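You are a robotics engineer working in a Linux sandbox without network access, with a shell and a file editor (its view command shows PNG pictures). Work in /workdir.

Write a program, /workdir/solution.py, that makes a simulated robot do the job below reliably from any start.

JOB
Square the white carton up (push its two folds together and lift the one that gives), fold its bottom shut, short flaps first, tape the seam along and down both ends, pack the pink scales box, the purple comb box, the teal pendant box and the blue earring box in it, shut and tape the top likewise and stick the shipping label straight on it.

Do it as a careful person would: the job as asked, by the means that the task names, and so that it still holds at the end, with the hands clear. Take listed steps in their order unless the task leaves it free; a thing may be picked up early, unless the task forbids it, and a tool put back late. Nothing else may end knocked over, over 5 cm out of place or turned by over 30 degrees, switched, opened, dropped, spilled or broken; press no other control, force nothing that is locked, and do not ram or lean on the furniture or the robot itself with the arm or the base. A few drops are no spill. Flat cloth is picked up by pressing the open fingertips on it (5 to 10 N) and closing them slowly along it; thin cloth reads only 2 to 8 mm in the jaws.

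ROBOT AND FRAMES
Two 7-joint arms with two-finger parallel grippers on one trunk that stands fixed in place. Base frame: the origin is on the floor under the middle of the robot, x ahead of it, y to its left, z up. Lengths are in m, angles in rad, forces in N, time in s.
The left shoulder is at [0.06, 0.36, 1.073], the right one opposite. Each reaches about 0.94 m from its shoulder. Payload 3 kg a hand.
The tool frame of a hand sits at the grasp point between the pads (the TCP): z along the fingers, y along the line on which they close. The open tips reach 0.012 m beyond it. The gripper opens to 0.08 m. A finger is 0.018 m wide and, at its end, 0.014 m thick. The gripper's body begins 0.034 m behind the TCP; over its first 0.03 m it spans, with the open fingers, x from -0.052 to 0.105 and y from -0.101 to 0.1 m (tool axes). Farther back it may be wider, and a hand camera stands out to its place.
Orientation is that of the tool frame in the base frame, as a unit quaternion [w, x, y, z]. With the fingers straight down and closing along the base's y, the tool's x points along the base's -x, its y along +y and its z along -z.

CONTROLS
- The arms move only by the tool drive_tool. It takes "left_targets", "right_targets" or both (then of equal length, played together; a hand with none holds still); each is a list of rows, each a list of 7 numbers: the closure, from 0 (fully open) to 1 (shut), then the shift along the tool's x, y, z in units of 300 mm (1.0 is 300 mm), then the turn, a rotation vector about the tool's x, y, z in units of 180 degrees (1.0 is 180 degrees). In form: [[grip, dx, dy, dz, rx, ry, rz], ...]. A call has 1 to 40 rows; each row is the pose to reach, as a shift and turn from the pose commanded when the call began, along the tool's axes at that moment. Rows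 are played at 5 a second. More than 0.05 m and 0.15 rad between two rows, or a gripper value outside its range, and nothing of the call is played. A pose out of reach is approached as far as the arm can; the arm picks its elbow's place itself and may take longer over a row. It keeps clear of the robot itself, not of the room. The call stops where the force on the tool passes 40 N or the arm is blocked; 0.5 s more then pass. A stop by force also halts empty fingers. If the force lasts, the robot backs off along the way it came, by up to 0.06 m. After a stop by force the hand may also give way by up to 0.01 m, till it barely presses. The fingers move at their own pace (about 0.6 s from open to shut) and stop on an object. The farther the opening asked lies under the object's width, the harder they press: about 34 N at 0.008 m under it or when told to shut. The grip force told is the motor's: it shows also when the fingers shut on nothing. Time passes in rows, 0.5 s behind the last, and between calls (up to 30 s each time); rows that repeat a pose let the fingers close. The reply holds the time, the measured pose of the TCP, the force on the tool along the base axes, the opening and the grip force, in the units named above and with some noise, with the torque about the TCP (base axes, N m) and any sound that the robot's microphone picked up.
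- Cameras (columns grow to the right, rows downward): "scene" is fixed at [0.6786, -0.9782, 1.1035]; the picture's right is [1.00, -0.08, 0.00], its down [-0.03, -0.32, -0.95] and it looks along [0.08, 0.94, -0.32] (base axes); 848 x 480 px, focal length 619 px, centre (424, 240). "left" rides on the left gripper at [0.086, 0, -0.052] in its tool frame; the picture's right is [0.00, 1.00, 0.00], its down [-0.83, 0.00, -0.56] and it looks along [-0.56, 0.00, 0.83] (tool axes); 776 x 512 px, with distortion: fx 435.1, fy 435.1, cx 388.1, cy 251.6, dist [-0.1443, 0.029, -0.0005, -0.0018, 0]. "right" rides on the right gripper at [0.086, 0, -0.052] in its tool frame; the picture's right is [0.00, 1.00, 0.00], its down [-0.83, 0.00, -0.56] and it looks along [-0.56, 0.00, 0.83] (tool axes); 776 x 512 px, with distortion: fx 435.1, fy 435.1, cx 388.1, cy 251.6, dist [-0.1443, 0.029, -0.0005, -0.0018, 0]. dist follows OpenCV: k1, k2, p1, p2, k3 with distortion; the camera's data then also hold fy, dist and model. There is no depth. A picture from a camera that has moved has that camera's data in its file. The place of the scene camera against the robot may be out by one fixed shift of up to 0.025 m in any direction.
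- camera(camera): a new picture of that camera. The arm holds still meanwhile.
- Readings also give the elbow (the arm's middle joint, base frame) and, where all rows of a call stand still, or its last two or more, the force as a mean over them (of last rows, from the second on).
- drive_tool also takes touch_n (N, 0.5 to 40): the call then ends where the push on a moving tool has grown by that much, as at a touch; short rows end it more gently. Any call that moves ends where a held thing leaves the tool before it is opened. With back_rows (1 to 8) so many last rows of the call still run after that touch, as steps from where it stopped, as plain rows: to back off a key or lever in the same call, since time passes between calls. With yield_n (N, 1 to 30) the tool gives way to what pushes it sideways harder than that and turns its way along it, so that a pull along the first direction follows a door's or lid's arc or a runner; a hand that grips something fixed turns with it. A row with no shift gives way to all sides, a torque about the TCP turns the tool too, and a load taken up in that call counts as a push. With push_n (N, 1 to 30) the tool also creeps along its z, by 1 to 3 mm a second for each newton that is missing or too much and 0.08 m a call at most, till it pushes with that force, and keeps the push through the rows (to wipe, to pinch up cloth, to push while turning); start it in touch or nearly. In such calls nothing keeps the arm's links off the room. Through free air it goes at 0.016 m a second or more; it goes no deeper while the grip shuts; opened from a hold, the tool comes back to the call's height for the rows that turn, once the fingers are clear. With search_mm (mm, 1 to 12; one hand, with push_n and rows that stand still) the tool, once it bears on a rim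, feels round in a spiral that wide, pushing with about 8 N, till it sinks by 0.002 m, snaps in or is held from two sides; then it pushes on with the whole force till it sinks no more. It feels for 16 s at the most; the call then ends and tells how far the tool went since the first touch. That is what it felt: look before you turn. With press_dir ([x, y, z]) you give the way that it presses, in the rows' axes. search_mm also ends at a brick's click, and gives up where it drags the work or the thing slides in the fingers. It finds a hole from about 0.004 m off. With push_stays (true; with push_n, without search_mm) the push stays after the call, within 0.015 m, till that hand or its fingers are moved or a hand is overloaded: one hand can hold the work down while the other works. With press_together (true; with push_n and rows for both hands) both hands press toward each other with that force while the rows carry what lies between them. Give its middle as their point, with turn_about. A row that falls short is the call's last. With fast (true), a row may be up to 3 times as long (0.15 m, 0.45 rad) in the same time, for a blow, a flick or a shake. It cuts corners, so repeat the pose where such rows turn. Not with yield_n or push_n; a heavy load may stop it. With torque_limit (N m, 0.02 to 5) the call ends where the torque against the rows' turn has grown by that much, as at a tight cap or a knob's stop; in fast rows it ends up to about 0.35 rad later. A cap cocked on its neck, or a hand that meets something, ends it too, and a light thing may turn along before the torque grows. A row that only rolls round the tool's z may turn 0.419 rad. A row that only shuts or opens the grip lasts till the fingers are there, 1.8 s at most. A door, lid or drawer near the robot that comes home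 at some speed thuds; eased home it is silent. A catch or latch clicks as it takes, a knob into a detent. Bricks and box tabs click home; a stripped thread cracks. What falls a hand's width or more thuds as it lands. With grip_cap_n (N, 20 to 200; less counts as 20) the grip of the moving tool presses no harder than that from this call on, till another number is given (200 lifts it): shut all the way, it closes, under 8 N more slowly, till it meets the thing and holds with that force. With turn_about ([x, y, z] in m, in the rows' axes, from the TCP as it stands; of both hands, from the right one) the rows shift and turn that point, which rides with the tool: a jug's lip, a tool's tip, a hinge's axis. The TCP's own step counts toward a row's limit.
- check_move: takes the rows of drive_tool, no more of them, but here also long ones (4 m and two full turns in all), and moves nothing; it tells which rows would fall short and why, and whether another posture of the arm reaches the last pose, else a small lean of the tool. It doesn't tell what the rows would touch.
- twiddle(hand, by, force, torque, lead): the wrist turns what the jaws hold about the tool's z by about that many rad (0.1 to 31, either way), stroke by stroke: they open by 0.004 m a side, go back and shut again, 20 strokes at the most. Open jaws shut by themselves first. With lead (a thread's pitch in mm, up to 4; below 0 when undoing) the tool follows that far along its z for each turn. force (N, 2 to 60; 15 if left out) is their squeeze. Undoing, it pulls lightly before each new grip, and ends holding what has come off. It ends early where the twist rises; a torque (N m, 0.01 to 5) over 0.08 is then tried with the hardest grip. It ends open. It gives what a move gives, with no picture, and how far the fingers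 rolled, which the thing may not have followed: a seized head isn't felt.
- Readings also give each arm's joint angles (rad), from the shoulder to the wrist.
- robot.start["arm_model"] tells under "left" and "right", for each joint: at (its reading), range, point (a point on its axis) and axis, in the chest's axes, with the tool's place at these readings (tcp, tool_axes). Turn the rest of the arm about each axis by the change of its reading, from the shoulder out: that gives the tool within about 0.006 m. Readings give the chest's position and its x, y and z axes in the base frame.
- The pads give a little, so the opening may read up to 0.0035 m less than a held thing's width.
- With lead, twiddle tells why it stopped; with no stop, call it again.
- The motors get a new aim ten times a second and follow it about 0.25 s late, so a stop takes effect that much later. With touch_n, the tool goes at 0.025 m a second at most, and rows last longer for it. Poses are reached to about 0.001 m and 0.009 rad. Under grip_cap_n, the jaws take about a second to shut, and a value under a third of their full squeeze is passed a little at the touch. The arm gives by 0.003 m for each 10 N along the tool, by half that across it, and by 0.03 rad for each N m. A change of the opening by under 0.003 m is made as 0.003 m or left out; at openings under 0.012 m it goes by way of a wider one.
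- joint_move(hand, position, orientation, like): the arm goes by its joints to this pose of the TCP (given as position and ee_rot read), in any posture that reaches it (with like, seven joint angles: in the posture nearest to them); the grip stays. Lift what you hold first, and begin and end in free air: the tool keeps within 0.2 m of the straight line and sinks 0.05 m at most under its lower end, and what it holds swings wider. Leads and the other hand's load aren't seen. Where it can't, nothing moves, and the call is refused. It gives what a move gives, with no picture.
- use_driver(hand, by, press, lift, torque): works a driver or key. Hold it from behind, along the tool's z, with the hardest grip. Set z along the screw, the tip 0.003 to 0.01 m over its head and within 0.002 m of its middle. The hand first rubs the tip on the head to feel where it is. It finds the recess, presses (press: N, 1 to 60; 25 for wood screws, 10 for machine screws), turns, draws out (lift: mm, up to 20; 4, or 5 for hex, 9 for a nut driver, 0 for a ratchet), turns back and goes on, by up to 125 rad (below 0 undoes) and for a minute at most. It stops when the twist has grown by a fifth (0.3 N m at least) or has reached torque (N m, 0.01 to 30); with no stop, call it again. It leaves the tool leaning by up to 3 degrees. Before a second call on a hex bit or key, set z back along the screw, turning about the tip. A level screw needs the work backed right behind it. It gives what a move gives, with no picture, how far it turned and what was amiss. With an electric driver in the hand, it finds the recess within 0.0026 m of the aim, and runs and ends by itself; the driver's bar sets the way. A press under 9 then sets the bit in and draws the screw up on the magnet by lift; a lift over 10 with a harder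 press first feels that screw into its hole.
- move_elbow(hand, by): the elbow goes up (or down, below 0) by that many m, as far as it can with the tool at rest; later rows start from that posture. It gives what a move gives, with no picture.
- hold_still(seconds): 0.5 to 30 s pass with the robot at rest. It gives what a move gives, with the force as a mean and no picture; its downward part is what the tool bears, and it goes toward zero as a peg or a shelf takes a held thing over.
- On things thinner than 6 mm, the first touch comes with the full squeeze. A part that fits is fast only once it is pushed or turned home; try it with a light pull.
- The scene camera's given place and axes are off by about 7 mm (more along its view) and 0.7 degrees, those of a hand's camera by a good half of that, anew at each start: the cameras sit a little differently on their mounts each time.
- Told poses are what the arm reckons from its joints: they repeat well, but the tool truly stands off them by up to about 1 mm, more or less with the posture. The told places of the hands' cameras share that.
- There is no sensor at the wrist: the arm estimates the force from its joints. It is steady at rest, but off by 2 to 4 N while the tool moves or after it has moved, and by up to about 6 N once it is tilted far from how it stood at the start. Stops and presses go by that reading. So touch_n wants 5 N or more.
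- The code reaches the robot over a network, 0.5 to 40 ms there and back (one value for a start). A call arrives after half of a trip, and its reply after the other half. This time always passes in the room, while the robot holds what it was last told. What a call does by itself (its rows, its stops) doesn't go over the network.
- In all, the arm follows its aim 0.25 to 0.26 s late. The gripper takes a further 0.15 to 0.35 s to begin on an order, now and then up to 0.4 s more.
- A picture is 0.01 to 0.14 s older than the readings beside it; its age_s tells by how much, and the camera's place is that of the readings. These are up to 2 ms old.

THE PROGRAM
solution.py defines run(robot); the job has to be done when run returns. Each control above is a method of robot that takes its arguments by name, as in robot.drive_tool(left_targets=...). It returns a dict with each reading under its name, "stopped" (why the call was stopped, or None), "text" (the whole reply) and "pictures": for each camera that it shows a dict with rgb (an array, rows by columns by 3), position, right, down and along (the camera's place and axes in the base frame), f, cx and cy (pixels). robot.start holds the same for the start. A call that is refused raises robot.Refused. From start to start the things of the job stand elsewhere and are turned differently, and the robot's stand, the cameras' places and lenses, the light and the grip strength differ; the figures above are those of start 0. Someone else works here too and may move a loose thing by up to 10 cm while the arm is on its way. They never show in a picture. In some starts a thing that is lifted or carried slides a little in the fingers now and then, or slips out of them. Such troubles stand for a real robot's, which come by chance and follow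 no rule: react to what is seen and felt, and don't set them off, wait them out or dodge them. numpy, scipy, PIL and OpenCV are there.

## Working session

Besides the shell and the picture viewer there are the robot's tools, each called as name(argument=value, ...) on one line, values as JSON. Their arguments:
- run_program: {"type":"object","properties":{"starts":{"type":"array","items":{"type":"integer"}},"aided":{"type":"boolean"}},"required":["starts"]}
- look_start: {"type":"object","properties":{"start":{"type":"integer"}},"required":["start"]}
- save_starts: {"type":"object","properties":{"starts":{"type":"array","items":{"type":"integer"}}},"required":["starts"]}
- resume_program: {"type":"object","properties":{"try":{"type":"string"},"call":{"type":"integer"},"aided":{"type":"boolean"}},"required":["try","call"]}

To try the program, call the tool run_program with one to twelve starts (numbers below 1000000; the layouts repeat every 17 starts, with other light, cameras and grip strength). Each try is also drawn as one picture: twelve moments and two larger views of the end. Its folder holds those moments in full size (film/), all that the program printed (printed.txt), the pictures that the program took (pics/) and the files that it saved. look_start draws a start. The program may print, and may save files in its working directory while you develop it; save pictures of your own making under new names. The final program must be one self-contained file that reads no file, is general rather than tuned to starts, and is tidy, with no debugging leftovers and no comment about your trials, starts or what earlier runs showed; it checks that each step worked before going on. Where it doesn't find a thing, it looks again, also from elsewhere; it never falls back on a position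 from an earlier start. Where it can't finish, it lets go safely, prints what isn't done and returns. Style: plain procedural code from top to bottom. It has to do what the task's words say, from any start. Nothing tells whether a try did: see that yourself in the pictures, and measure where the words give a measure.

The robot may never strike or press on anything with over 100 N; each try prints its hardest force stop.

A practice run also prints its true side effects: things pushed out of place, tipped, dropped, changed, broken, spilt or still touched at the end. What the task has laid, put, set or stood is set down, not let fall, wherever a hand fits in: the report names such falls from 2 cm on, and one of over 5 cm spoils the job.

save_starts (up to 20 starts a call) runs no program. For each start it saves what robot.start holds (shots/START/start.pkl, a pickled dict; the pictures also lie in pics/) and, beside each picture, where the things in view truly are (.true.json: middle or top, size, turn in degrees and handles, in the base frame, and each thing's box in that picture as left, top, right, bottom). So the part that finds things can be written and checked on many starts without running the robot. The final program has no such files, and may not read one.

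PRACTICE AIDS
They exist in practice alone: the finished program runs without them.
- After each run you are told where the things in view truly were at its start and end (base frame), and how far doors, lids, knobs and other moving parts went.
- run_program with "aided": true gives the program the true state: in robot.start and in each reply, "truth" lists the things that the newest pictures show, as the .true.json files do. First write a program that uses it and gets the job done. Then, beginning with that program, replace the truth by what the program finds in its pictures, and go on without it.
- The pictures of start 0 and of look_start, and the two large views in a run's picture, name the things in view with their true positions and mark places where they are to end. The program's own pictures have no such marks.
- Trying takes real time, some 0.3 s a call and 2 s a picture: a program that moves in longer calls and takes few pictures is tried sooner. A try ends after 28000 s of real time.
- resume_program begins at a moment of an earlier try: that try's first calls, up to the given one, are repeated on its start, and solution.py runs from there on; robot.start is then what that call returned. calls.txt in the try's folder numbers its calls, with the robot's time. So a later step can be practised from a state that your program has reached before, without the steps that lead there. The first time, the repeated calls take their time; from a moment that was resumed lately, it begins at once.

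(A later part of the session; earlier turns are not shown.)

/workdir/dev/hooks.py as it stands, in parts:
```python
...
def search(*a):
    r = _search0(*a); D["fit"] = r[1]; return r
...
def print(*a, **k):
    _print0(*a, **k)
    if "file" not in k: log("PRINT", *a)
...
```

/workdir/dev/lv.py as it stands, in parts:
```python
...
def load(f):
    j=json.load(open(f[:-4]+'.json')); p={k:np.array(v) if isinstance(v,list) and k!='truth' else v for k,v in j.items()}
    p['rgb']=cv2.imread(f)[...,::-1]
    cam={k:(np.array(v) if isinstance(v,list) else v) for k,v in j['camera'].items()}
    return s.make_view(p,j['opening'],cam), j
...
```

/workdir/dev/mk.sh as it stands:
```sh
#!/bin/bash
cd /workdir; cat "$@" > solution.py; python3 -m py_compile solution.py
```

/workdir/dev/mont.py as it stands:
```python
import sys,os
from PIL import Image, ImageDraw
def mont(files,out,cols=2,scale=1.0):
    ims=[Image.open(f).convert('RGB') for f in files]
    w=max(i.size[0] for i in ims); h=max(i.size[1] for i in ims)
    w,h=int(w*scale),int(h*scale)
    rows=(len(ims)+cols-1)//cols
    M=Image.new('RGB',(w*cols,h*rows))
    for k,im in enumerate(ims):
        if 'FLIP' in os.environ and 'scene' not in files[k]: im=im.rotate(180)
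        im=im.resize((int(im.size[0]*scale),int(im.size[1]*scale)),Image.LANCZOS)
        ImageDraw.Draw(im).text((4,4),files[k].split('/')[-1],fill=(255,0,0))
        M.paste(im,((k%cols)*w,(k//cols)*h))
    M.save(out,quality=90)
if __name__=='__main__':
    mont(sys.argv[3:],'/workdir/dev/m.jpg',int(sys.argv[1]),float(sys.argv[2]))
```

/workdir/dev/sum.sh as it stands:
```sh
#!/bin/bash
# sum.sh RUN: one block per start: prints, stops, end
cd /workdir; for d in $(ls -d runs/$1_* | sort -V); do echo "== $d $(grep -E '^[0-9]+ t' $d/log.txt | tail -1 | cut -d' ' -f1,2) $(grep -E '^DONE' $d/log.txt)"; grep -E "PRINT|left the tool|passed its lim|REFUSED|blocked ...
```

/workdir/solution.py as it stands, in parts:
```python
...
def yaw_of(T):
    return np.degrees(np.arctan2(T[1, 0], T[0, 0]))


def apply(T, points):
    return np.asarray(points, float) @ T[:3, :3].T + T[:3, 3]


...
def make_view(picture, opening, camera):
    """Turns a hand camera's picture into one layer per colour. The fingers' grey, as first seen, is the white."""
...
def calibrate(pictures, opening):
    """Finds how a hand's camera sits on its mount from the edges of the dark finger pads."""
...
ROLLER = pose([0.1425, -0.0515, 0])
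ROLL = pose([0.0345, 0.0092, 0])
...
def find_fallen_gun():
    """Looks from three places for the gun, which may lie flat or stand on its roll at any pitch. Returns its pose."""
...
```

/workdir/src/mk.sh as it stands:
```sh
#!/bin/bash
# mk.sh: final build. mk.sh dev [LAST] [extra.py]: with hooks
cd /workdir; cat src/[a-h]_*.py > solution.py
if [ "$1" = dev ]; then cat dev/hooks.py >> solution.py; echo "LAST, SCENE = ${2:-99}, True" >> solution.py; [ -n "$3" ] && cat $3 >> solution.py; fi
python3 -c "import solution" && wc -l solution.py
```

```bash
cd /workdir && python3 dev/mont.py 3 0.55 runs/101_start63/pics/{228_left,235_right,489_left,494_right,586_left,591_right,632_left,458_right,568_right}.png && cp dev/m.jpg dev/b.jpg; cat runs/101_start63/printed.txt
```

```text
Laying the gun down, because the gun catches on the carton.
Laying the gun down, because the gun's roller does not meet the flaps.
Laying the gun down, because the gun catches on the carton.
The carton is packed, taped and labelled.
```

View /workdir/dev/b.jpg

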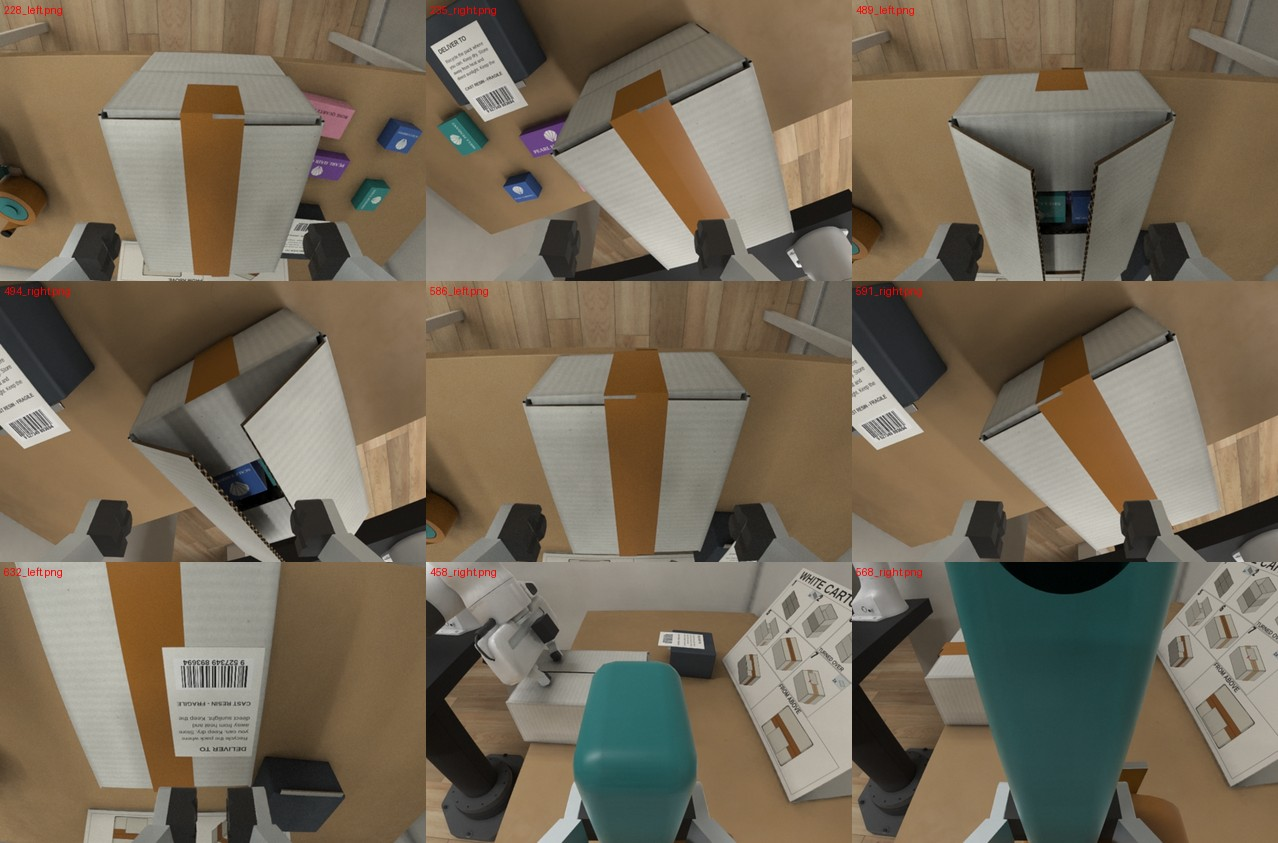

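```bash
cd /workdir && python3 - <<'E'
import json,glob,re
seen={}
for f in sorted(glob.glob('runs/0[7-9]*/v*scene*.json'))+sorted(glob.glob('runs/1*/v*scene*.json')):
    s=int(re.search(r'start(\d+)',f).group(1))%17
    if s in seen: continue
    d=json.load(open(f))
    for t in d.get('truth') or []:
        if 'leaflet' in t['name']: seen[s]=t
for s in sorted(seen): print(s,{k:v for k,v in seen[s].items() if k in('centre','size','yaw','tilt')})
E
grep -l "r\[842, -150" runs/*/log.txt; grep -h "gun\[\.[89][0-9][0-9] -\.[012][0-9][0-9] \.[78]" runs/0[6-9]*/log.txt | sed -E 's/.*(gun\[[^;]*).*/\1/' | sort | uniq -c | sort -rn | awk '$4<.83' | head; cat dev/kin.py | head -60
```

```text
2 {'centre': [1.051, -0.187, 0.873], 'size': [0.42, 0.193, 0.265], 'yaw': -90.0, 'tilt': 0}
5 {'centre': [1.104, -0.2, 0.873], 'size': [0.42, 0.193, 0.265], 'yaw': -94.0, 'tilt': 0}
6 {'centre': [1.076, -0.15, 0.873], 'size': [0.42, 0.193, 0.265], 'yaw': -90.0, 'tilt': 0}
8 {'centre': [1.085, -0.211, 0.873], 'size': [0.42, 0.193, 0.265], 'yaw': -82.0, 'tilt': 0}
9 {'centre': [1.089, -0.15, 0.873], 'size': [0.42, 0.193, 0.265], 'yaw': -90.0, 'tilt': 0}
10 {'centre': [1.089, -0.25, 0.873], 'size': [0.42, 0.193, 0.265], 'yaw': -90.0, 'tilt': 0}
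11 {'centre': [1.065, -0.269, 0.873], 'size': [0.42, 0.193, 0.265], 'yaw': -90.0, 'tilt': 0}
12 {'centre': [1.082, -0.14, 0.873], 'size': [0.42, 0.193, 0.265], 'yaw': -89.0, 'tilt': 0}
13 {'centre': [1.089, -0.25, 0.873], 'size': [0.42, 0.193, 0.265], 'yaw': -90.0, 'tilt': 0}
14 {'centre': [1.089, -0.25, 0.873], 'size': [0.42, 0.193, 0.265], 'yaw': -90.0, 'tilt': 0}
15 {'centre': [1.058, -0.189, 0.873], 'size': [0.42, 0.193, 0.265], 'yaw': -89.0, 'tilt': 0}
runs/090_start8/log.txt
      1 gun[.992 -.172 .817] y129.0 t90
      1 gun[.838 -.155 .896] y-4.0 t90
      1 gun[.835 -.172 .895] y-76.0 t76
      1 gun[.835 -.156 .898] y-2.0 t90
      1 gun[.835 -.155 .898] y-2.0 t90
      1 gun[.834 -.163 .886] y-83.0 t63
      1 gun[.833 -.164 .769] y-92.0 t0
      1 gun[.829 -.157 .897] y-63.0 t83
      1 gun[.827 -.118 .893] y171.0 t90
import numpy as np, pickle
from scipy.spatial.transform import Rotation as Rot
ST=pickle.load(open('/workdir/shots/0/start.pkl','rb')); AM=ST['arm_model']; CH=np.array([0,0,1.073])
def rod(a,t):
    K=np.array([[0,-a[2],a[1]],[a[2],0,-a[0]],[-a[1],a[0],0]]); return np.eye(3)+np.sin(t)*K+(1-np.cos(t))*K@K
M={h:dict(at=np.array(m['at']),rng=np.array(m['range']),pt=np.array(m['point'])+CH,ax=np.array([np.array(a)/np.linalg.norm(a) for a in m['axis']]),tcp=np.array(m['tcp'])+CH,R=Rot.from_matrix(np.array(m['tool_axes']).T).as_matrix()) for h,m in AM.items()}
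def fk(h,q):
    m=M[h]; R=np.eye(3); t=np.zeros(3); P=[];A=[]
    for i in range(7):
        P.append(R@m['pt'][i]+t); A.append(R@m['ax'][i])
        Ri=rod(m['ax'][i],q[i]-m['at'][i]); t=t+R@(m['pt'][i]-Ri@m['pt'][i]); R=R@Ri
    T=np.eye(4); T[:3,:3]=R@m['R']; T[:3,3]=R@m['tcp']+t
    return T,np.array(P),np.array(A)
def ik(h,T,q,it=60,mid=0.0):
    m=M[h]; q=np.array(q,float); lo,hi=m['rng'].T
    for k in range(it):
        F,P,A=fk(h,q)
        e=np.r_[T[:3,3]-F[:3,3],0.3*Rot.from_matrix(T[:3,:3]@F[:3,:3].T).as_rotvec()]
        if np.linalg.norm(e)<2e-4 and k>2: break
        J=np.vstack([np.cross(A,F[:3,3]-P).T,0.3*A.T])
        n=np.linalg.norm(e); e2=e*min(1,0.08/max(n,1e-9))
        w=np.ones(7)
        for _ in range(3):
            Jw=J*w; Ji=Jw.T@np.linalg.inv(Jw@Jw.T+1e-4*np.eye(6)); dq=w*(Ji@e2)
            bad=((q+dq<lo)|(q+dq>hi))&(w>0)
            if not bad.any(): break
            w[bad]=0
        s=(q-(lo+hi)/2)/((hi-lo)/2); g=-mid*s**5
        dq+=g-np.linalg.pinv(J,1e-3)@(J@g)
        q=np.clip(q+dq,lo,hi)
    return q,np.linalg.norm(e)
def between(A,B,s):
    w=Rot.from_matrix(A[:3,:3].T@B[:3,:3]).as_rotvec(); T=np.eye(4)
    T[:3,3]=A[:3,3]+s*(B[:3,3]-A[:3,3]); T[:3,:3]=A[:3,:3]@Rot.from_rotvec(s*w).as_matrix(); return T
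def follow(h,Ts,q=None,verbose=True):
    q=M[h]['at'] if q is None else q; out=[]
    for T in Ts:
        A=fk(h,q)[0]; worst=0
        n=int(max(np.linalg.norm(A[:3,3]-T[:3,3])/0.05,Rot.from_matrix(A[:3,:3].T@T[:3,:3]).magnitude()/0.2))+1
        for i in range(n):
            q,e=ik(h,between(A,T,(i+1)/n),q,25,0.15); worst=max(worst,e)
        lo,hi=M[h]['rng'].T
        if verbose: print(h,np.round(T[:3,3],3),'err %.3f worst %.3f'%(e,worst),np.round(q,2),'margin %.2f j%d'%(np.minimum(q-lo,hi-q).min(),np.minimum(q-lo,hi-q).argmin()+1))
        out.append((q,e))
    return out
if __name__=='__main__':
    print(fk('left',[0.298, 0.862, 0.077, 1.127, -0.065, 1.159, 0.374])[0])
    print(fk('right',[0.485, 0.585, -0.239, 1.733, -0.358, 0.215, 0.656])[0])
```

View /workdir/runs/101_start67/pics/143_right.png

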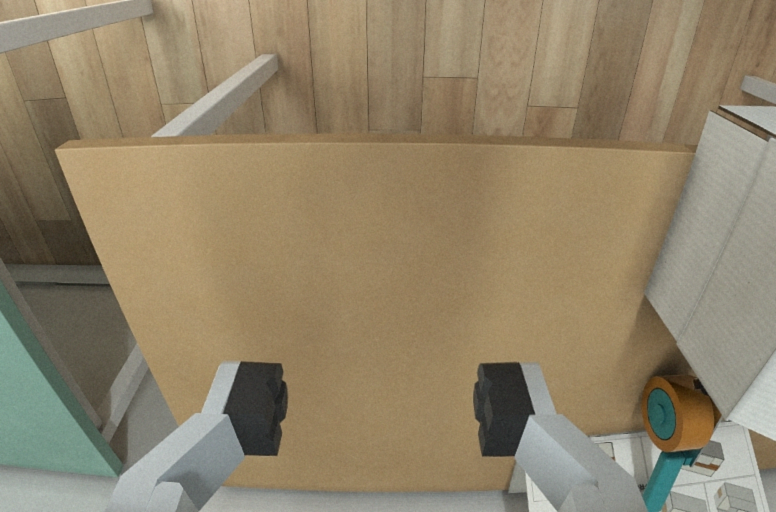

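```bash
cd /workdir && cat > dev/far.py <<'E'
import sys, json, pickle; sys.path.insert(0,'/workdir'); sys.path.insert(0,'/workdir/dev')
import solution as s, numpy as np, cv2
from solution import *
def pic(run,n):
    f='/workdir/runs/%s/pics/%s'%(run,n); d=json.load(open(f+'.json')); d={k:(np.array(v) if isinstance(v,list) else v) for k,v in d.items()}
    d['rgb']=cv2.imread(f+'.png')[...,::-1]; d.setdefault('fy',d['f']); return d
if __name__=='__main__':
    run='101_start67'
    cam=calibrate([pic(run,n) for n in ('000_right','003_right','006_right')],0.08)
    views=[make_view(pic(run,n),0.05,cam) for n in ('143_right','145_right','148_right')]
    it=iter(views); s.look=lambda h:next(it); s.travel=lambda *a,**k:None
    G=s.find_fallen_gun(); print(G.round(3), yaw_of(G), -np.degrees(np.arcsin(G[2,0])), (G@ROLL)[:3,3].round(3), apply(G,[-.153,-.0165,0]).round(3), (G@ROLLER)[:3,3].round(3))
    pickle.dump(G,open('/workdir/dev/G67.pkl','wb'))
E
python3 dev/far.py; grep -A12 "r\[842, -150" runs/090_start8/log.txt | grep -i "gun\[" | tail -2; ls runs/090_start8/*.png | tail -5; python3 - <<'E'
import json,glob
for f in sorted(glob.glob('/workdir/runs/090_start8/v*.json'))[-6:]:
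    for t in json.load(open(f)).get('truth') or []:
        if 'gun' in t['name']: print(f[-30:],t)
E
```

```text
[[-0.985  0.174  0.019  0.982]
 [-0.019  0.003 -1.    -0.123]
 [-0.174 -0.985  0.     0.808]
 [ 0.     0.     0.     1.   ]] -178.88993900516255 9.999999999999998 [ 0.949 -0.123  0.793] [ 1.13  -0.12   0.851] [ 0.833 -0.126  0.834]
     = C[.639 -.052 .876] y-179.0 t90 Bb=85 fb=85 lb=92 lw=92 rb=90; gun[.992 -.172 .817] y129.0 t90
runs/090_start8/v021_right_locate.png
runs/090_start8/v022_right_locate.png
runs/090_start8/v023_scene_trouble.png
runs/090_start8/v024_left_trouble.png
runs/090_start8/v025_right_trouble.png
_start8/v022_right_locate.json {'name': 'teal tape gun', 'centre': [0.992, -0.172, 0.817], 'size': [0.307, 0.125, 0.058], 'yaw': 129.0, 'tilt': 90, 'foot_top_z': [0.694, 0.94], 'handles': [[1.04, -0.231, 0.873]]}
start8/v023_scene_trouble.json {'name': 'teal tape gun', 'centre': [0.992, -0.172, 0.817], 'size': [0.307, 0.125, 0.058], 'yaw': 129.0, 'tilt': 90, 'foot_top_z': [0.694, 0.94], 'handles': [[1.04, -0.231, 0.873]]}
_start8/v024_left_trouble.json {'name': 'teal tape gun', 'centre': [0.992, -0.172, 0.817], 'size': [0.307, 0.125, 0.058], 'yaw': 129.0, 'tilt': 90, 'foot_top_z': [0.694, 0.94], 'handles': [[1.04, -0.231, 0.873]]}
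start8/v025_right_trouble.json {'name': 'teal tape gun', 'centre': [0.992, -0.172, 0.817], 'size': [0.307, 0.125, 0.058], 'yaw': 129.0, 'tilt': 90, 'foot_top_z': [0.694, 0.94], 'handles': [[1.04, -0.231, 0.873]]}
```

```bash
cd /workdir; src/mk.sh dev
```

```text
1496 solution.py
```

run_program(starts=[63,68,69,70,71,72], aided=true)

```text
start 63: the program ran to its end; ended at 1103 s after 509 calls; force stops 0; side effects: none; picture: runs/102_start63/film.png
truly, at the start (base frame, m): white carton middle [0.69, -0.183, 0.742], turned -94.0 degrees; pink scales box middle [0.607, 0.029, 0.756], turned -99.0 degrees; white carton inside top [0.646, -0.18, 0.828], turned -94.0 degrees; purple comb box middle [0.71, 0.062, 0.752], turned -99.0 degrees; teal pendant box middle [0.794, 0.213, 0.754], turned -6.0 degrees; blue earring box middle [0.64, 0.204, 0.755], turned -99.0 degrees; shipping label middle [0.852, 0.05, 0.815], turned -98.0 degrees; white carton back bottom flap middle [0.584, -0.345, 0.752], turned to 0.0 degrees (shut 90.0, open 0.0); white carton front bottom flap middle [0.596, -0.176, 0.742], turned to 0.0 degrees (shut 90.0, open 0.0); white carton right bottom flap middle [0.585, -0.381, 0.745], turned to -0.0 degrees (shut 90.0, open 0.0); white carton left bottom flap middle [0.603, -0.141, 0.749], turned to 0.0 degrees (shut 90.0, open 0.0); white carton back wall middle [0.677, -0.352, 0.752], turned to 178.0 degrees (shut 90.0, open 0.0); white carton right wall middle [0.675, -0.388, 0.745], turned to 2.0 degrees (shut 90.0, open 0.0); white carton left wall middle [0.693, -0.148, 0.749], turned to 2.0 degrees (shut 90.0, open 0.0); white carton back top flap middle [0.771, -0.36, 0.752], turned to 0.0 degrees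 (shut 90.0, open 0.0); white carton front top flap middle [0.784, -0.19, 0.742], turned to 0.0 degrees (shut 90.0, open 0.0)
truly, at the end (base frame, m): white carton middle [0.639, -0.05, 0.793], turned 0.0 degrees; shipping label middle [0.644, -0.091, 0.845], turned -91.0 degrees; white carton back top flap middle [0.646, -0.181, 0.843], turned to 90.2 degrees (shut 90.0, open 0.0); white carton back wall middle [0.645, -0.223, 0.792], turned to 92.2 degrees (shut 90.0, open 0.0); white carton front top flap middle [0.639, -0.093, 0.843], turned to 90.3 degrees (shut 90.0, open 0.0); teal tape gun middle [0.798, -0.563, 0.769], turned -3.0 degrees; white carton left top flap middle [0.564, -0.135, 0.837], turned to 92.7 degrees (shut 90.0, open 0.0); white carton right top flap middle [0.721, -0.139, 0.838], turned to 91.9 degrees (shut 90.0, open 0.0)
truly, parts that move: white carton back bottom flap turns from 90 (shut) to 0 (open) degrees: 0 at the start, 0 to 89.6 on the way, 89.5 at the end; white carton front bottom flap turns from 90 (shut) to 0 (open) degrees: 0 at the start, -0.8 to 90.3 on the way, 89.7 at the end; white carton right bottom flap turns from 90 (shut) to 0 (open) degrees: -0 at the start, -0 to 159 on the way, 89.7 at the end; white carton left bottom flap turns from 90 (shut) to 0 (open) degrees: 0 at the start, 0 to 156.9 on the way, 89.7 at the end; white carton back wall turns from 90 (shut) to 0 (open) degrees: 178 at the start, 45 to 178 on the way, 92.2 at the end; white carton right wall turns from 90 (shut) to 0 (open) degrees: 2 at the start, 2 to 135 on the way, 87.8 at the end; white carton left wall turns from 90 (shut) to 0 (open) degrees: 2 at the start, 2 to 135 on the way, 87.8 at the end; white carton back top flap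 turns from 90 (shut) to 0 (open) degrees: 0 at the start, -0.4 to 90.3 on the way, 90.2 at the end

start 68: the program ran to its end; ended at 1280 s after 596 calls; force stops 0; side effects: none; picture: runs/102_start68/film.png
truly, at the start (base frame, m): white carton middle [0.721, -0.217, 0.742], turned -93.0 degrees; pink scales box middle [0.696, -0.006, 0.756], turned -88.0 degrees; white carton inside top [0.676, -0.215, 0.828], turned -93.0 degrees; purple comb box middle [0.782, 0.021, 0.752], turned -83.0 degrees; teal pendant box middle [0.607, 0.012, 0.754], turned -93.0 degrees; blue earring box middle [0.684, 0.168, 0.755], turned 101.0 degrees; shipping label middle [0.897, 0.111, 0.815], turned -62.0 degrees; white carton back bottom flap middle [0.619, -0.382, 0.752], turned to 0.0 degrees (shut 90.0, open 0.0); white carton right bottom flap middle [0.621, -0.417, 0.745], turned to -0.0 degrees (shut 90.0, open 0.0); white carton front bottom flap middle [0.627, -0.212, 0.742], turned to 0.0 degrees (shut 90.0, open 0.0); white carton back wall middle [0.713, -0.386, 0.752], turned to 178.0 degrees (shut 90.0, open 0.0); white carton right wall middle [0.711, -0.422, 0.745], turned to 2.0 degrees (shut 90.0, open 0.0); white carton left bottom flap middle [0.632, -0.177, 0.749], turned to 0.0 degrees (shut 90.0, open 0.0); label feeder middle [0.92, 0.123, 0.777], turned -62.0 degrees; white carton left wall middle [0.722, -0.182, 0.749], turned to 2.0 degrees (shut 90.0, open 0.0); white carton back top flap middle [0.807, -0.391, 0.752], turned to 0.0 degrees (shut 90.0, open 0.0)
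truly, at the end (base frame, m): white carton middle [0.639, -0.05, 0.792], turned 2.0 degrees; shipping label middle [0.648, -0.092, 0.845], turned -88.0 degrees; white carton back top flap middle [0.643, -0.18, 0.843], turned to 90.3 degrees (shut 90.0, open 0.0); white carton back wall middle [0.644, -0.224, 0.792], turned to 89.9 degrees (shut 90.0, open 0.0); white carton front top flap middle [0.64, -0.093, 0.843], turned to 90.3 degrees (shut 90.0, open 0.0); white carton left top flap middle [0.563, -0.139, 0.838], turned to 91.6 degrees (shut 90.0, open 0.0); teal tape gun middle [0.855, -0.554, 0.769], turned 5.0 degrees; white carton right top flap middle [0.72, -0.134, 0.836], turned to 93.8 degrees (shut 90.0, open 0.0); white carton left wall middle [0.52, -0.141, 0.792], turned to 90.1 degrees (shut 90.0, open 0.0)
truly, parts that move: white carton back bottom flap turns from 90 (shut) to 0 (open) degrees: 0 at the start, 0 to 90.3 on the way, 90 at the end; white carton right bottom flap turns from 90 (shut) to 0 (open) degrees: -0 at the start, -0 to 154.4 on the way, 89.8 at the end; white carton front bottom flap turns from 90 (shut) to 0 (open) degrees: 0 at the start, 0 to 90.2 on the way, 90 at the end; white carton back wall turns from 90 (shut) to 0 (open) degrees: 178 at the start, 45 to 178 on the way, 89.9 at the end; white carton right wall turns from 90 (shut) to 0 (open) degrees: 2 at the start, 2 to 135 on the way, 90.1 at the end; white carton left bottom flap turns from 90 (shut) to 0 (open) degrees: 0 at the start, 0 to 160.3 on the way, 89.8 at the end; white carton left wall turns from 90 (shut) to 0 (open) degrees: 2 at the start, 2 to 135 on the way, 90.1 at the end; white carton back top flap turns from 90 (shut) to 0 (open) degrees: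 0 at the start, 0 to 90.4 on the way, 90.3 at the end
Laying the gun down, because the gun has slid in the fingers.

start 69: the program ran to its end; ended at 1032 s after 477 calls; force stops 0; side effects: none; picture: runs/102_start69/film.png
truly, at the start (base frame, m): white carton middle [0.72, -0.195, 0.742], turned -86.0 degrees; pink scales box middle [0.758, 0.228, 0.756], turned -58.0 degrees; white carton inside top [0.676, -0.198, 0.828], turned -86.0 degrees; purple comb box middle [0.76, 0.058, 0.752], turned -134.0 degrees; teal pendant box middle [0.657, 0.129, 0.754], turned 80.0 degrees; blue earring box middle [0.901, 0.206, 0.755], turned -23.0 degrees; shipping label middle [0.899, 0.033, 0.815], turned -85.0 degrees; white carton back bottom flap middle [0.638, -0.371, 0.752], turned to 0.0 degrees (shut 90.0, open 0.0); white carton front bottom flap middle [0.627, -0.201, 0.742], turned to 0.0 degrees (shut 90.0, open 0.0); white carton right bottom flap middle [0.645, -0.406, 0.745], turned to -0.0 degrees (shut 90.0, open 0.0); white carton left bottom flap middle [0.628, -0.166, 0.749], turned to 0.0 degrees (shut 90.0, open 0.0); white carton back wall middle [0.732, -0.364, 0.752], turned to 178.0 degrees (shut 90.0, open 0.0); white carton right wall middle [0.734, -0.4, 0.745], turned to 2.0 degrees (shut 90.0, open 0.0); white carton left wall middle [0.718, -0.16, 0.749], turned to 2.0 degrees (shut 90.0, open 0.0); white carton back top flap middle [0.826, -0.358, 0.752], turned to 0.0 degrees (shut 90.0, open 0.0); white carton right top flap middle [0.824, -0.393, 0.745], turned to -0.0 degrees (shut 90.0, open 0.0)
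truly, at the end (base frame, m): white carton middle [0.64, -0.053, 0.792], turned 2.0 degrees; shipping label middle [0.644, -0.098, 0.846], turned -88.0 degrees; white carton back top flap middle [0.64, -0.183, 0.844], turned to 88.4 degrees (shut 90.0, open 0.0); white carton back wall middle [0.642, -0.226, 0.792], turned to 88.3 degrees (shut 90.0, open 0.0); white carton front top flap middle [0.642, -0.096, 0.844], turned to 88.8 degrees (shut 90.0, open 0.0); white carton left top flap middle [0.562, -0.144, 0.839], turned to 90.6 degrees (shut 90.0, open 0.0); white carton right top flap middle [0.72, -0.135, 0.836], turned to 94.2 degrees (shut 90.0, open 0.0); white carton left wall middle [0.519, -0.145, 0.792], turned to 91.7 degrees (shut 90.0, open 0.0); teal tape gun middle [0.842, -0.618, 0.769], turned -21.0 degrees
truly, parts that move: white carton back bottom flap turns from 90 (shut) to 0 (open) degrees: 0 at the start, 0 to 90.3 on the way, 90 at the end; white carton front bottom flap turns from 90 (shut) to 0 (open) degrees: 0 at the start, 0 to 90.3 on the way, 90 at the end; white carton right bottom flap turns from 90 (shut) to 0 (open) degrees: -0 at the start, -0 to 153.9 on the way, 89.9 at the end; white carton left bottom flap turns from 90 (shut) to 0 (open) degrees: 0 at the start, 0 to 162.5 on the way, 89.9 at the end; white carton back wall turns from 90 (shut) to 0 (open) degrees: 178 at the start, 45 to 178 on the way, 88.3 at the end; white carton right wall turns from 90 (shut) to 0 (open) degrees: 2 at the start, 2 to 135 on the way, 91.7 at the end; white carton left wall turns from 90 (shut) to 0 (open) degrees: 2 at the start, 2 to 135 on the way, 91.7 at the end; white carton back top flap turns from 90 (shut) to 0 (open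) degrees: 0 at the start, 0 to 90.1 on the way, 88.4 at the end

start 70: the program ran to its end; ended at 999 s after 462 calls; force stops 0; side effects: none; picture: runs/102_start70/film.png
truly, at the start (base frame, m): white carton middle [0.714, -0.2, 0.742], turned -104.0 degrees; pink scales box middle [0.788, 0.205, 0.756], turned 79.0 degrees; white carton inside top [0.671, -0.189, 0.828], turned -104.0 degrees; purple comb box middle [0.601, 0.094, 0.752], turned 98.0 degrees; teal pendant box middle [0.62, 0.264, 0.754], turned -76.0 degrees; blue earring box middle [0.693, 0.162, 0.755], turned 74.0 degrees; shipping label middle [0.824, 0.055, 0.815], turned -85.0 degrees; white carton back bottom flap middle [0.581, -0.341, 0.752], turned to 0.0 degrees (shut 90.0, open 0.0); white carton right bottom flap middle [0.577, -0.376, 0.745], turned to -0.0 degrees (shut 90.0, open 0.0); white carton back wall middle [0.672, -0.364, 0.752], turned to 178.0 degrees (shut 90.0, open 0.0); white carton right wall middle [0.664, -0.399, 0.745], turned to 2.0 degrees (shut 90.0, open 0.0); white carton front bottom flap middle [0.623, -0.177, 0.742], turned to 0.0 degrees (shut 90.0, open 0.0); white carton back top flap middle [0.763, -0.387, 0.752], turned to 0.0 degrees (shut 90.0, open 0.0); white carton left bottom flap middle [0.635, -0.144, 0.749], turned to 0.0 degrees (shut 90.0, open 0.0); white carton left wall middle [0.722, -0.165, 0.749], turned to 2.0 degrees (shut 90.0, open 0.0); white carton front top flap middle [0.805, -0.222, 0.742], turned to 0.0 degrees (shut 90.0, open 0.0)
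truly, at the end (base frame, m): white carton middle [0.641, -0.051, 0.792], turned 2.0 degrees; shipping label middle [0.644, -0.092, 0.845], turned -88.0 degrees; white carton back top flap middle [0.638, -0.182, 0.843], turned to 90.2 degrees (shut 90.0, open 0.0); white carton back wall middle [0.639, -0.225, 0.792], turned to 88.1 degrees (shut 90.0, open 0.0); white carton front top flap middle [0.642, -0.094, 0.843], turned to 90.3 degrees (shut 90.0, open 0.0); teal tape gun middle [0.815, -0.523, 0.769], turned 7.0 degrees; white carton left top flap middle [0.561, -0.142, 0.838], turned to 91.8 degrees (shut 90.0, open 0.0); label feeder middle [0.85, 0.058, 0.777], turned -85.0 degrees; white carton right top flap middle [0.719, -0.135, 0.837], turned to 92.3 degrees (shut 90.0, open 0.0); white carton left wall middle [0.518, -0.141, 0.792], turned to 91.9 degrees (shut 90.0, open 0.0)
truly, parts that move: white carton back bottom flap turns from 90 (shut) to 0 (open) degrees: 0 at the start, -0.1 to 90.3 on the way, 90 at the end; white carton right bottom flap turns from 90 (shut) to 0 (open) degrees: -0 at the start, -0 to 156.8 on the way, 89.9 at the end; white carton back wall turns from 90 (shut) to 0 (open) degrees: 178 at the start, 45 to 178 on the way, 88.1 at the end; white carton right wall turns from 90 (shut) to 0 (open) degrees: 2 at the start, 2 to 135 on the way, 91.9 at the end; white carton front bottom flap turns from 90 (shut) to 0 (open) degrees: 0 at the start, 0 to 90.3 on the way, 90 at the end; white carton back top flap turns from 90 (shut) to 0 (open) degrees: 0 at the start, -0.1 to 90.2 on the way, 90.2 at the end; white carton left bottom flap turns from 90 (shut) to 0 (open) degrees: 0 at the start, 0 to 157.5 on the way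, 89.9 at the end; white carton left wall turns from 90 (shut) to 0 (open) degrees: 2 at the start, 2 to 135 on the way, 91.9 at the end

start 71: the program ran to its end; ended at 1030 s after 485 calls; force stops 0; side effects: none; picture: runs/102_start71/film.png
truly, at the start (base frame, m): white carton middle [0.704, -0.068, 0.742], turned -77.0 degrees; pink scales box middle [0.656, 0.133, 0.756], turned 73.0 degrees; white carton inside top [0.66, -0.078, 0.828], turned -77.0 degrees; purple comb box middle [0.778, 0.173, 0.752], turned -70.0 degrees; teal pendant box middle [0.65, 0.256, 0.754], turned -80.0 degrees; blue earring box middle [0.846, 0.347, 0.755], turned -12.0 degrees; shipping label middle [0.893, 0.134, 0.815], turned -108.0 degrees; white carton back bottom flap middle [0.65, -0.254, 0.752], turned to 0.0 degrees (shut 90.0, open 0.0); white carton right bottom flap middle [0.662, -0.288, 0.745], turned to -0.0 degrees (shut 90.0, open 0.0); white carton back wall middle [0.742, -0.233, 0.752], turned to 178.0 degrees (shut 90.0, open 0.0); white carton right wall middle [0.75, -0.268, 0.745], turned to 2.0 degrees (shut 90.0, open 0.0); white carton front bottom flap middle [0.612, -0.089, 0.742], turned to 0.0 degrees (shut 90.0, open 0.0); white carton left bottom flap middle [0.608, -0.054, 0.749], turned to 0.0 degrees (shut 90.0, open 0.0); white carton back top flap middle [0.833, -0.212, 0.752], turned to 0.0 degrees (shut 90.0, open 0.0); white carton left wall middle [0.696, -0.034, 0.749], turned to 2.0 degrees (shut 90.0, open 0.0); white carton right top flap middle [0.837, -0.247, 0.745], turned to -0.0 degrees (shut 90.0, open 0.0)
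truly, at the end (base frame, m): white carton middle [0.645, -0.05, 0.792], turned 0.0 degrees; shipping label middle [0.649, -0.097, 0.845], turned -90.0 degrees; white carton back top flap middle [0.64, -0.18, 0.843], turned to 90.2 degrees (shut 90.0, open 0.0); white carton back wall middle [0.64, -0.224, 0.792], turned to 88.3 degrees (shut 90.0, open 0.0); white carton front top flap middle [0.645, -0.093, 0.843], turned to 90.3 degrees (shut 90.0, open 0.0); white carton left top flap middle [0.564, -0.138, 0.838], turned to 91.9 degrees (shut 90.0, open 0.0); teal tape gun middle [0.858, -0.455, 0.769], turned 8.0 degrees; white carton right top flap middle [0.721, -0.135, 0.836], turned to 93.6 degrees (shut 90.0, open 0.0)
truly, parts that move: white carton back bottom flap turns from 90 (shut) to 0 (open) degrees: 0 at the start, 0 to 90.1 on the way, 90 at the end; white carton right bottom flap turns from 90 (shut) to 0 (open) degrees: -0 at the start, -0 to 152.3 on the way, 89.7 at the end; white carton back wall turns from 90 (shut) to 0 (open) degrees: 178 at the start, 45 to 178 on the way, 88.3 at the end; white carton right wall turns from 90 (shut) to 0 (open) degrees: 2 at the start, 2 to 135 on the way, 91.7 at the end; white carton front bottom flap turns from 90 (shut) to 0 (open) degrees: 0 at the start, 0 to 90.1 on the way, 90 at the end; white carton left bottom flap turns from 90 (shut) to 0 (open) degrees: 0 at the start, 0 to 160.6 on the way, 89.7 at the end; white carton back top flap turns from 90 (shut) to 0 (open) degrees: 0 at the start, 0 to 90.3 on the way, 90.2 at the end; white carton left wall turns from 90 (shut) to 0 (open) degrees: 2 at the start, 2 to 135 on the way, 91.7 at the end

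start 72: the program ran to its end; ended at 1017 s after 483 calls; force stops 0; side effects: none; picture: runs/102_start72/film.png
truly, at the start (base frame, m): white carton middle [0.699, -0.071, 0.742], turned -70.0 degrees; pink scales box middle [0.737, 0.233, 0.756], turned 157.0 degrees; white carton inside top [0.657, -0.087, 0.828], turned -70.0 degrees; purple comb box middle [0.665, 0.41, 0.752], turned 21.0 degrees; teal pendant box middle [0.621, 0.277, 0.754], turned 9.0 degrees; blue earring box middle [0.86, 0.366, 0.755], turned -175.0 degrees; shipping label middle [0.881, 0.157, 0.815], turned -95.0 degrees; white carton back bottom flap middle [0.669, -0.263, 0.752], turned to 0.0 degrees (shut 90.0, open 0.0); white carton front bottom flap middle [0.611, -0.103, 0.742], turned to 0.0 degrees (shut 90.0, open 0.0); white carton left bottom flap middle [0.603, -0.069, 0.749], turned to 0.0 degrees (shut 90.0, open 0.0); white carton right bottom flap middle [0.684, -0.295, 0.745], turned to -0.0 degrees (shut 90.0, open 0.0); white carton back wall middle [0.757, -0.231, 0.752], turned to 178.0 degrees (shut 90.0, open 0.0); white carton left wall middle [0.688, -0.038, 0.749], turned to 2.0 degrees (shut 90.0, open 0.0); white carton right wall middle [0.769, -0.265, 0.745], turned to 2.0 degrees (shut 90.0, open 0.0); white carton back top flap middle [0.845, -0.2, 0.752], turned to 0.0 degrees (shut 90.0, open 0.0); white carton front top flap middle [0.788, -0.04, 0.742], turned to 0.0 degrees (shut 90.0, open 0.0)
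truly, at the end (base frame, m): white carton middle [0.639, -0.052, 0.792], turned 1.0 degrees; shipping label middle [0.642, -0.096, 0.845], turned -88.0 degrees; white carton back top flap middle [0.637, -0.182, 0.843], turned to 90.1 degrees (shut 90.0, open 0.0); white carton back wall middle [0.638, -0.225, 0.792], turned to 88.5 degrees (shut 90.0, open 0.0); white carton front top flap middle [0.64, -0.095, 0.843], turned to 90.2 degrees (shut 90.0, open 0.0); white carton left top flap middle [0.56, -0.142, 0.837], turned to 93.0 degrees (shut 90.0, open 0.0); teal tape gun middle [0.834, -0.496, 0.769], turned -6.0 degrees; white carton right top flap middle [0.717, -0.136, 0.839], turned to 90.7 degrees (shut 90.0, open 0.0); white carton left wall middle [0.517, -0.141, 0.792], turned to 91.5 degrees (shut 90.0, open 0.0)
truly, parts that move: white carton back bottom flap turns from 90 (shut) to 0 (open) degrees: 0 at the start, 0 to 90.3 on the way, 90 at the end; white carton front bottom flap turns from 90 (shut) to 0 (open) degrees: 0 at the start, 0 to 90.3 on the way, 90 at the end; white carton left bottom flap turns from 90 (shut) to 0 (open) degrees: 0 at the start, 0 to 158.2 on the way, 89.9 at the end; white carton right bottom flap turns from 90 (shut) to 0 (open) degrees: -0 at the start, -0 to 156.9 on the way, 90 at the end; white carton back wall turns from 90 (shut) to 0 (open) degrees: 178 at the start, 45 to 178 on the way, 88.5 at the end; white carton left wall turns from 90 (shut) to 0 (open) degrees: 2 at the start, 2 to 135 on the way, 91.5 at the end; white carton right wall turns from 90 (shut) to 0 (open) degrees: 2 at the start, 2 to 135 on the way, 91.5 at the end; white carton back top flap turns from 90 (shut) to 0 (open)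 degrees: 0 at the start, 0 to 90.2 on the way, 90.1 at the end
```

```bash
cd /workdir; dev/sum.sh 102; awk '/STEP 3/,/STEP 4/' runs/102_start63/log.txt | grep "roll\|press_top" | sed -E 's/ t[0-9]+ / /; s/ e-?[0-9]+,[0-9]+//; s/, /,/g' | cut -c1-110 | tail -24; echo; for d in runs/102_*; do echo $d $(grep "roll" $d/log.txt | grep -o "r\[[^]]*\] F\[[-0-9]*" | sed 's/.*F\[//' | sort -n | sed -n '1p;$p'); done
```

```text
== runs/102_start63 508 t1103 DONE real 1334
== runs/102_start68 595 t1280 DONE real 1543
      1 PRINT Laying the gun down, because the gun has slid in the fingers.
== runs/102_start69 476 t1032 DONE real 1275
== runs/102_start70 461 t999 DONE real 1261
== runs/102_start71 484 t1030 DONE real 1284
== runs/102_start72 482 t1017 DONE real 1264
150 press_top/roll:1097 r[737,-137,1140] F[-5,-2,-6] T0.18 w22.1
151 press_top/roll:1097 r[738,-137,1137] F[-4,-2,-5] T0.18 w22.1
152 press_top/roll:1097 r[738,-137,1136] F[-5,-3,-6] T0.17 w22.1
153 press_top/roll:1097 r[738,-136,1134] F[-5,-3,-6] T0.21 w22.1
154 press_top/roll:1097 r[737,-136,1132] F[-5,-3,-2] T0.16 w22.1
155 press_top/roll:1097 r[737,-137,1131] F[-5,-3,1] T0.13 w22.1
156 lay_tape/roll:1097 r[684,-138,1128] F[-4,-3,1] T-0.11 w22.1 heard: rip,rip
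161 press_top/roll:1097 r[566,-138,1113] F[-3,-3,-2] T-0.01 w21.8 heard: rip,rip,rip,rip
162 press_top/roll:1097 r[566,-138,1112] F[-5,-3,2] T-0.11 w21.8
163 press_top/roll:1097 r[485,-139,1101] F[-4,-4,3] T-0.34 w21.8 heard: rip,rip
164 lay_tape/roll:1097 r[408,-139,1089] F[-4,-4,1] T-0.42 w21.8 heard: rip,rip,rip
165 lay_tape/roll:1097 r[362,-140,1046] F[-4,-1,-5] T0.40 w22.1
166 roll_on_end/roll:1097 r[365,-141,1044] F[-4,-3,-5] T0.38 w22.1
167 roll_on_end/roll:1097 r[367,-140,1044] F[-4,-3,-5] T0.40 w22.1
168 roll_on_end/roll:1097 r[368,-140,1044] F[-6,-2,-6] T0.47 w22.1
169 roll_on_end/roll:1097 r[370,-140,1044] F[-9,-2,-5] T0.77 w22.1
170 roll_on_end/roll:1097 r[370,-140,1043] F[-10,-3,-6] T0.88 w22.1 heard: rip
171 roll_on_end/roll:1097 r[370,-140,1043] F[-10,-2,-6] T1.13 w22.1
172 roll_on_end/roll:1097 r[369,-141,1032] F[-12,-4,-4] T1.24 w22.1 heard: rip
173 roll_on_end/roll:1097 r[369,-142,1021] F[-11,-2,-4] T1.09 w22.1
174 roll_on_end/roll:1097 r[368,-142,1010] F[-12,-2,-3] T1.19 w22.4 heard: rip
175 roll_on_end/roll:1097 r[368,-142,999] F[-13,-2,-3] T1.20 w22.4
176 lay_tape/roll:1097 r[402,-142,1027] F[-11,-3,-7] T1.33 w22.7
177 lay_tape/roll:1097 r[416,-142,1037] F[-13,-3,-4] T1.32 w23.0 heard: snap

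runs/102_start63 -14 2
runs/102_start68 -6 8
runs/102_start69 -8 7
runs/102_start70 -7 10
runs/102_start71 -7 10
runs/102_start72 -9 4
```

```bash
cd /workdir && python3 - <<'E'
import glob,re
import numpy as np
def parse(l):
    m=re.findall(r'([lr])\[([-\d, ]+)\] F\[([-\d, ]+)\]',l)
    return {h:(np.array(eval(p)),np.array(eval(f))) for h,p,f in m}
rows=[];folds=[]
for d in sorted(glob.glob('runs/08[2-9]_*')+glob.glob('runs/09[0-3]_*')+glob.glob('runs/10[02]_*')):
    try: L=[l for l in open(d+'/log.txt') if re.match(r'\d+ t',l)]
    except: continue
    seq=[]
    for l in L+['0 t0 x:0']:
        w=l.split()[2]
        if re.search(r'carry_carton:\d+$',w): seq.append((int(w.split(':')[1]),parse(l)))
        elif seq:
            if len(seq)>5:
                sq=[(p['l'][1][1]-p['r'][1][1])/2 for _,p in seq]; ln=[n for n,_ in seq]
                n=ln.count(ln[2]); rows.append((d[5:],sq[1],n,sq[1+n],sq[2+n]))
            seq=[]
    seq=[]
    for l in L+['0 t0 x:0']:
        w=l.split()[2]
        if re.search(r'press_folds:\d+$',w): seq.append((int(w.split(':')[1]),parse(l)))
        elif len(seq)>2:
            sq=[(p['l'][1][1]-p['r'][1][1])/2 for _,p in seq]; folds.append((d[5:],sq[1],len(sq)-2,sq[-1])); seq=[]
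a=np.array([r[1:] for r in rows]); print(len(a)); 
for k,n in enumerate(('free','steps','final','after carry')): print(n,np.percentile(a[:,k],[0,2,10,50,90,98,100]))
print([r for r in rows if r[2]>=6 or r[2]<=1 or r[3]-r[1]<6.5][:30])
a=np.array([r[1:] for r in folds]); print(len(a))
for k,n in enumerate(('free','steps','final')): print(n,np.percentile(a[:,k],[0,2,10,50,90,98,100]))
E
```

```text
222
free [-2.5  -2.   -1.    1.    3.    4.79  6.  ]
steps [1. 2. 3. 4. 5. 6. 6.]
final [ 8.   8.   8.   9.   9.5 10.  10.5]
after carry [ 6.    6.21  7.    8.    9.5  10.   11.  ]
[('082_start3', np.float64(2.5), 3, np.float64(8.5), np.float64(7.0)), ('082_start4', np.float64(5.0), 1, np.float64(8.5), np.float64(8.5)), ('082_start4', np.float64(4.5), 2, np.float64(9.5), np.float64(9.5)), ('082_start4', np.float64(5.5), 1, np.float64(9.0), np.float64(7.5)), ('082_start4', np.float64(5.0), 1, np.float64(9.0), np.float64(8.5)), ('082_start8', np.float64(0.0), 6, np.float64(10.5), np.float64(9.5)), ('083_start15', np.float64(4.5), 2, np.float64(9.0), np.float64(8.0)), ('083_start15', np.float64(4.0), 2, np.float64(9.0), np.float64(8.5)), ('083_start15', np.float64(4.0), 2, np.float64(8.5), np.float64(9.0)), ('083_start16', np.float64(3.5), 3, np.float64(8.5), np.float64(8.0)), ('083_start16', np.float64(3.0), 3, np.float64(8.5), np.float64(8.0)), ('083_start3', np.float64(3.0), 3, np.float64(8.5), np.float64(8.0)), ('084_start15', np.float64(3.5), 2, np.float64(9.5), np.float64(8.0)), ('084_start15', np.float64(6.0), 3, np.float64(8.5), np.float64(10.0)), ('084_start15', np.float64(3.5), 3, np.float64(9.5), np.float64(8.0)), ('084_start8', np.float64(-1.0), 6, np.float64(9.5), np.float64(9.5)), ('084_start9', np.float64(2.5), 2, np.float64(8.0), np.float64(8.0)), ('084_start9', np.float64(3.0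), 1, np.float64(9.0), np.float64(7.5)), ('085_start15', np.float64(4.0), 2, np.float64(8.5), np.float64(7.0)), ('085_start15', np.float64(5.0), 3, np.float64(9.0), np.float64(7.0)), ('085_start15', np.float64(4.0), 2, np.float64(8.0), np.float64(6.5)), ('085_start38', np.float64(2.0), 2, np.float64(8.0), np.float64(7.0)), ('085_start41', np.float64(3.5), 3, np.float64(8.0), np.float64(8.0)), ('085_start41', np.float64(2.5), 3, np.float64(8.0), np.float64(7.5)), ('085_start41', np.float64(2.5), 2, np.float64(8.5), np.float64(7.0)), ('085_start41', np.float64(2.0), 2, np.float64(8.0), np.float64(6.5)), ('085_start42', np.float64(1.0), 6, np.float64(10.0), np.float64(9.5)), ('086_start43', np.float64(-2.0), 6, np.float64(9.5), np.float64(10.0)), ('087_start43', np.float64(-2.5), 6, np.float64(9.0), np.float64(10.0)), ('087_start43', np.float64(-2.0), 6, np.float64(10.0), np.float64(10.5))]
68
free [-3.   -1.83 -1.    0.    1.    1.5   2.  ]
steps [4.   4.   4.   5.   5.   5.66 7.  ]
final [ 7.    7.    7.5   9.   10.5  10.83 11.5 ]
```

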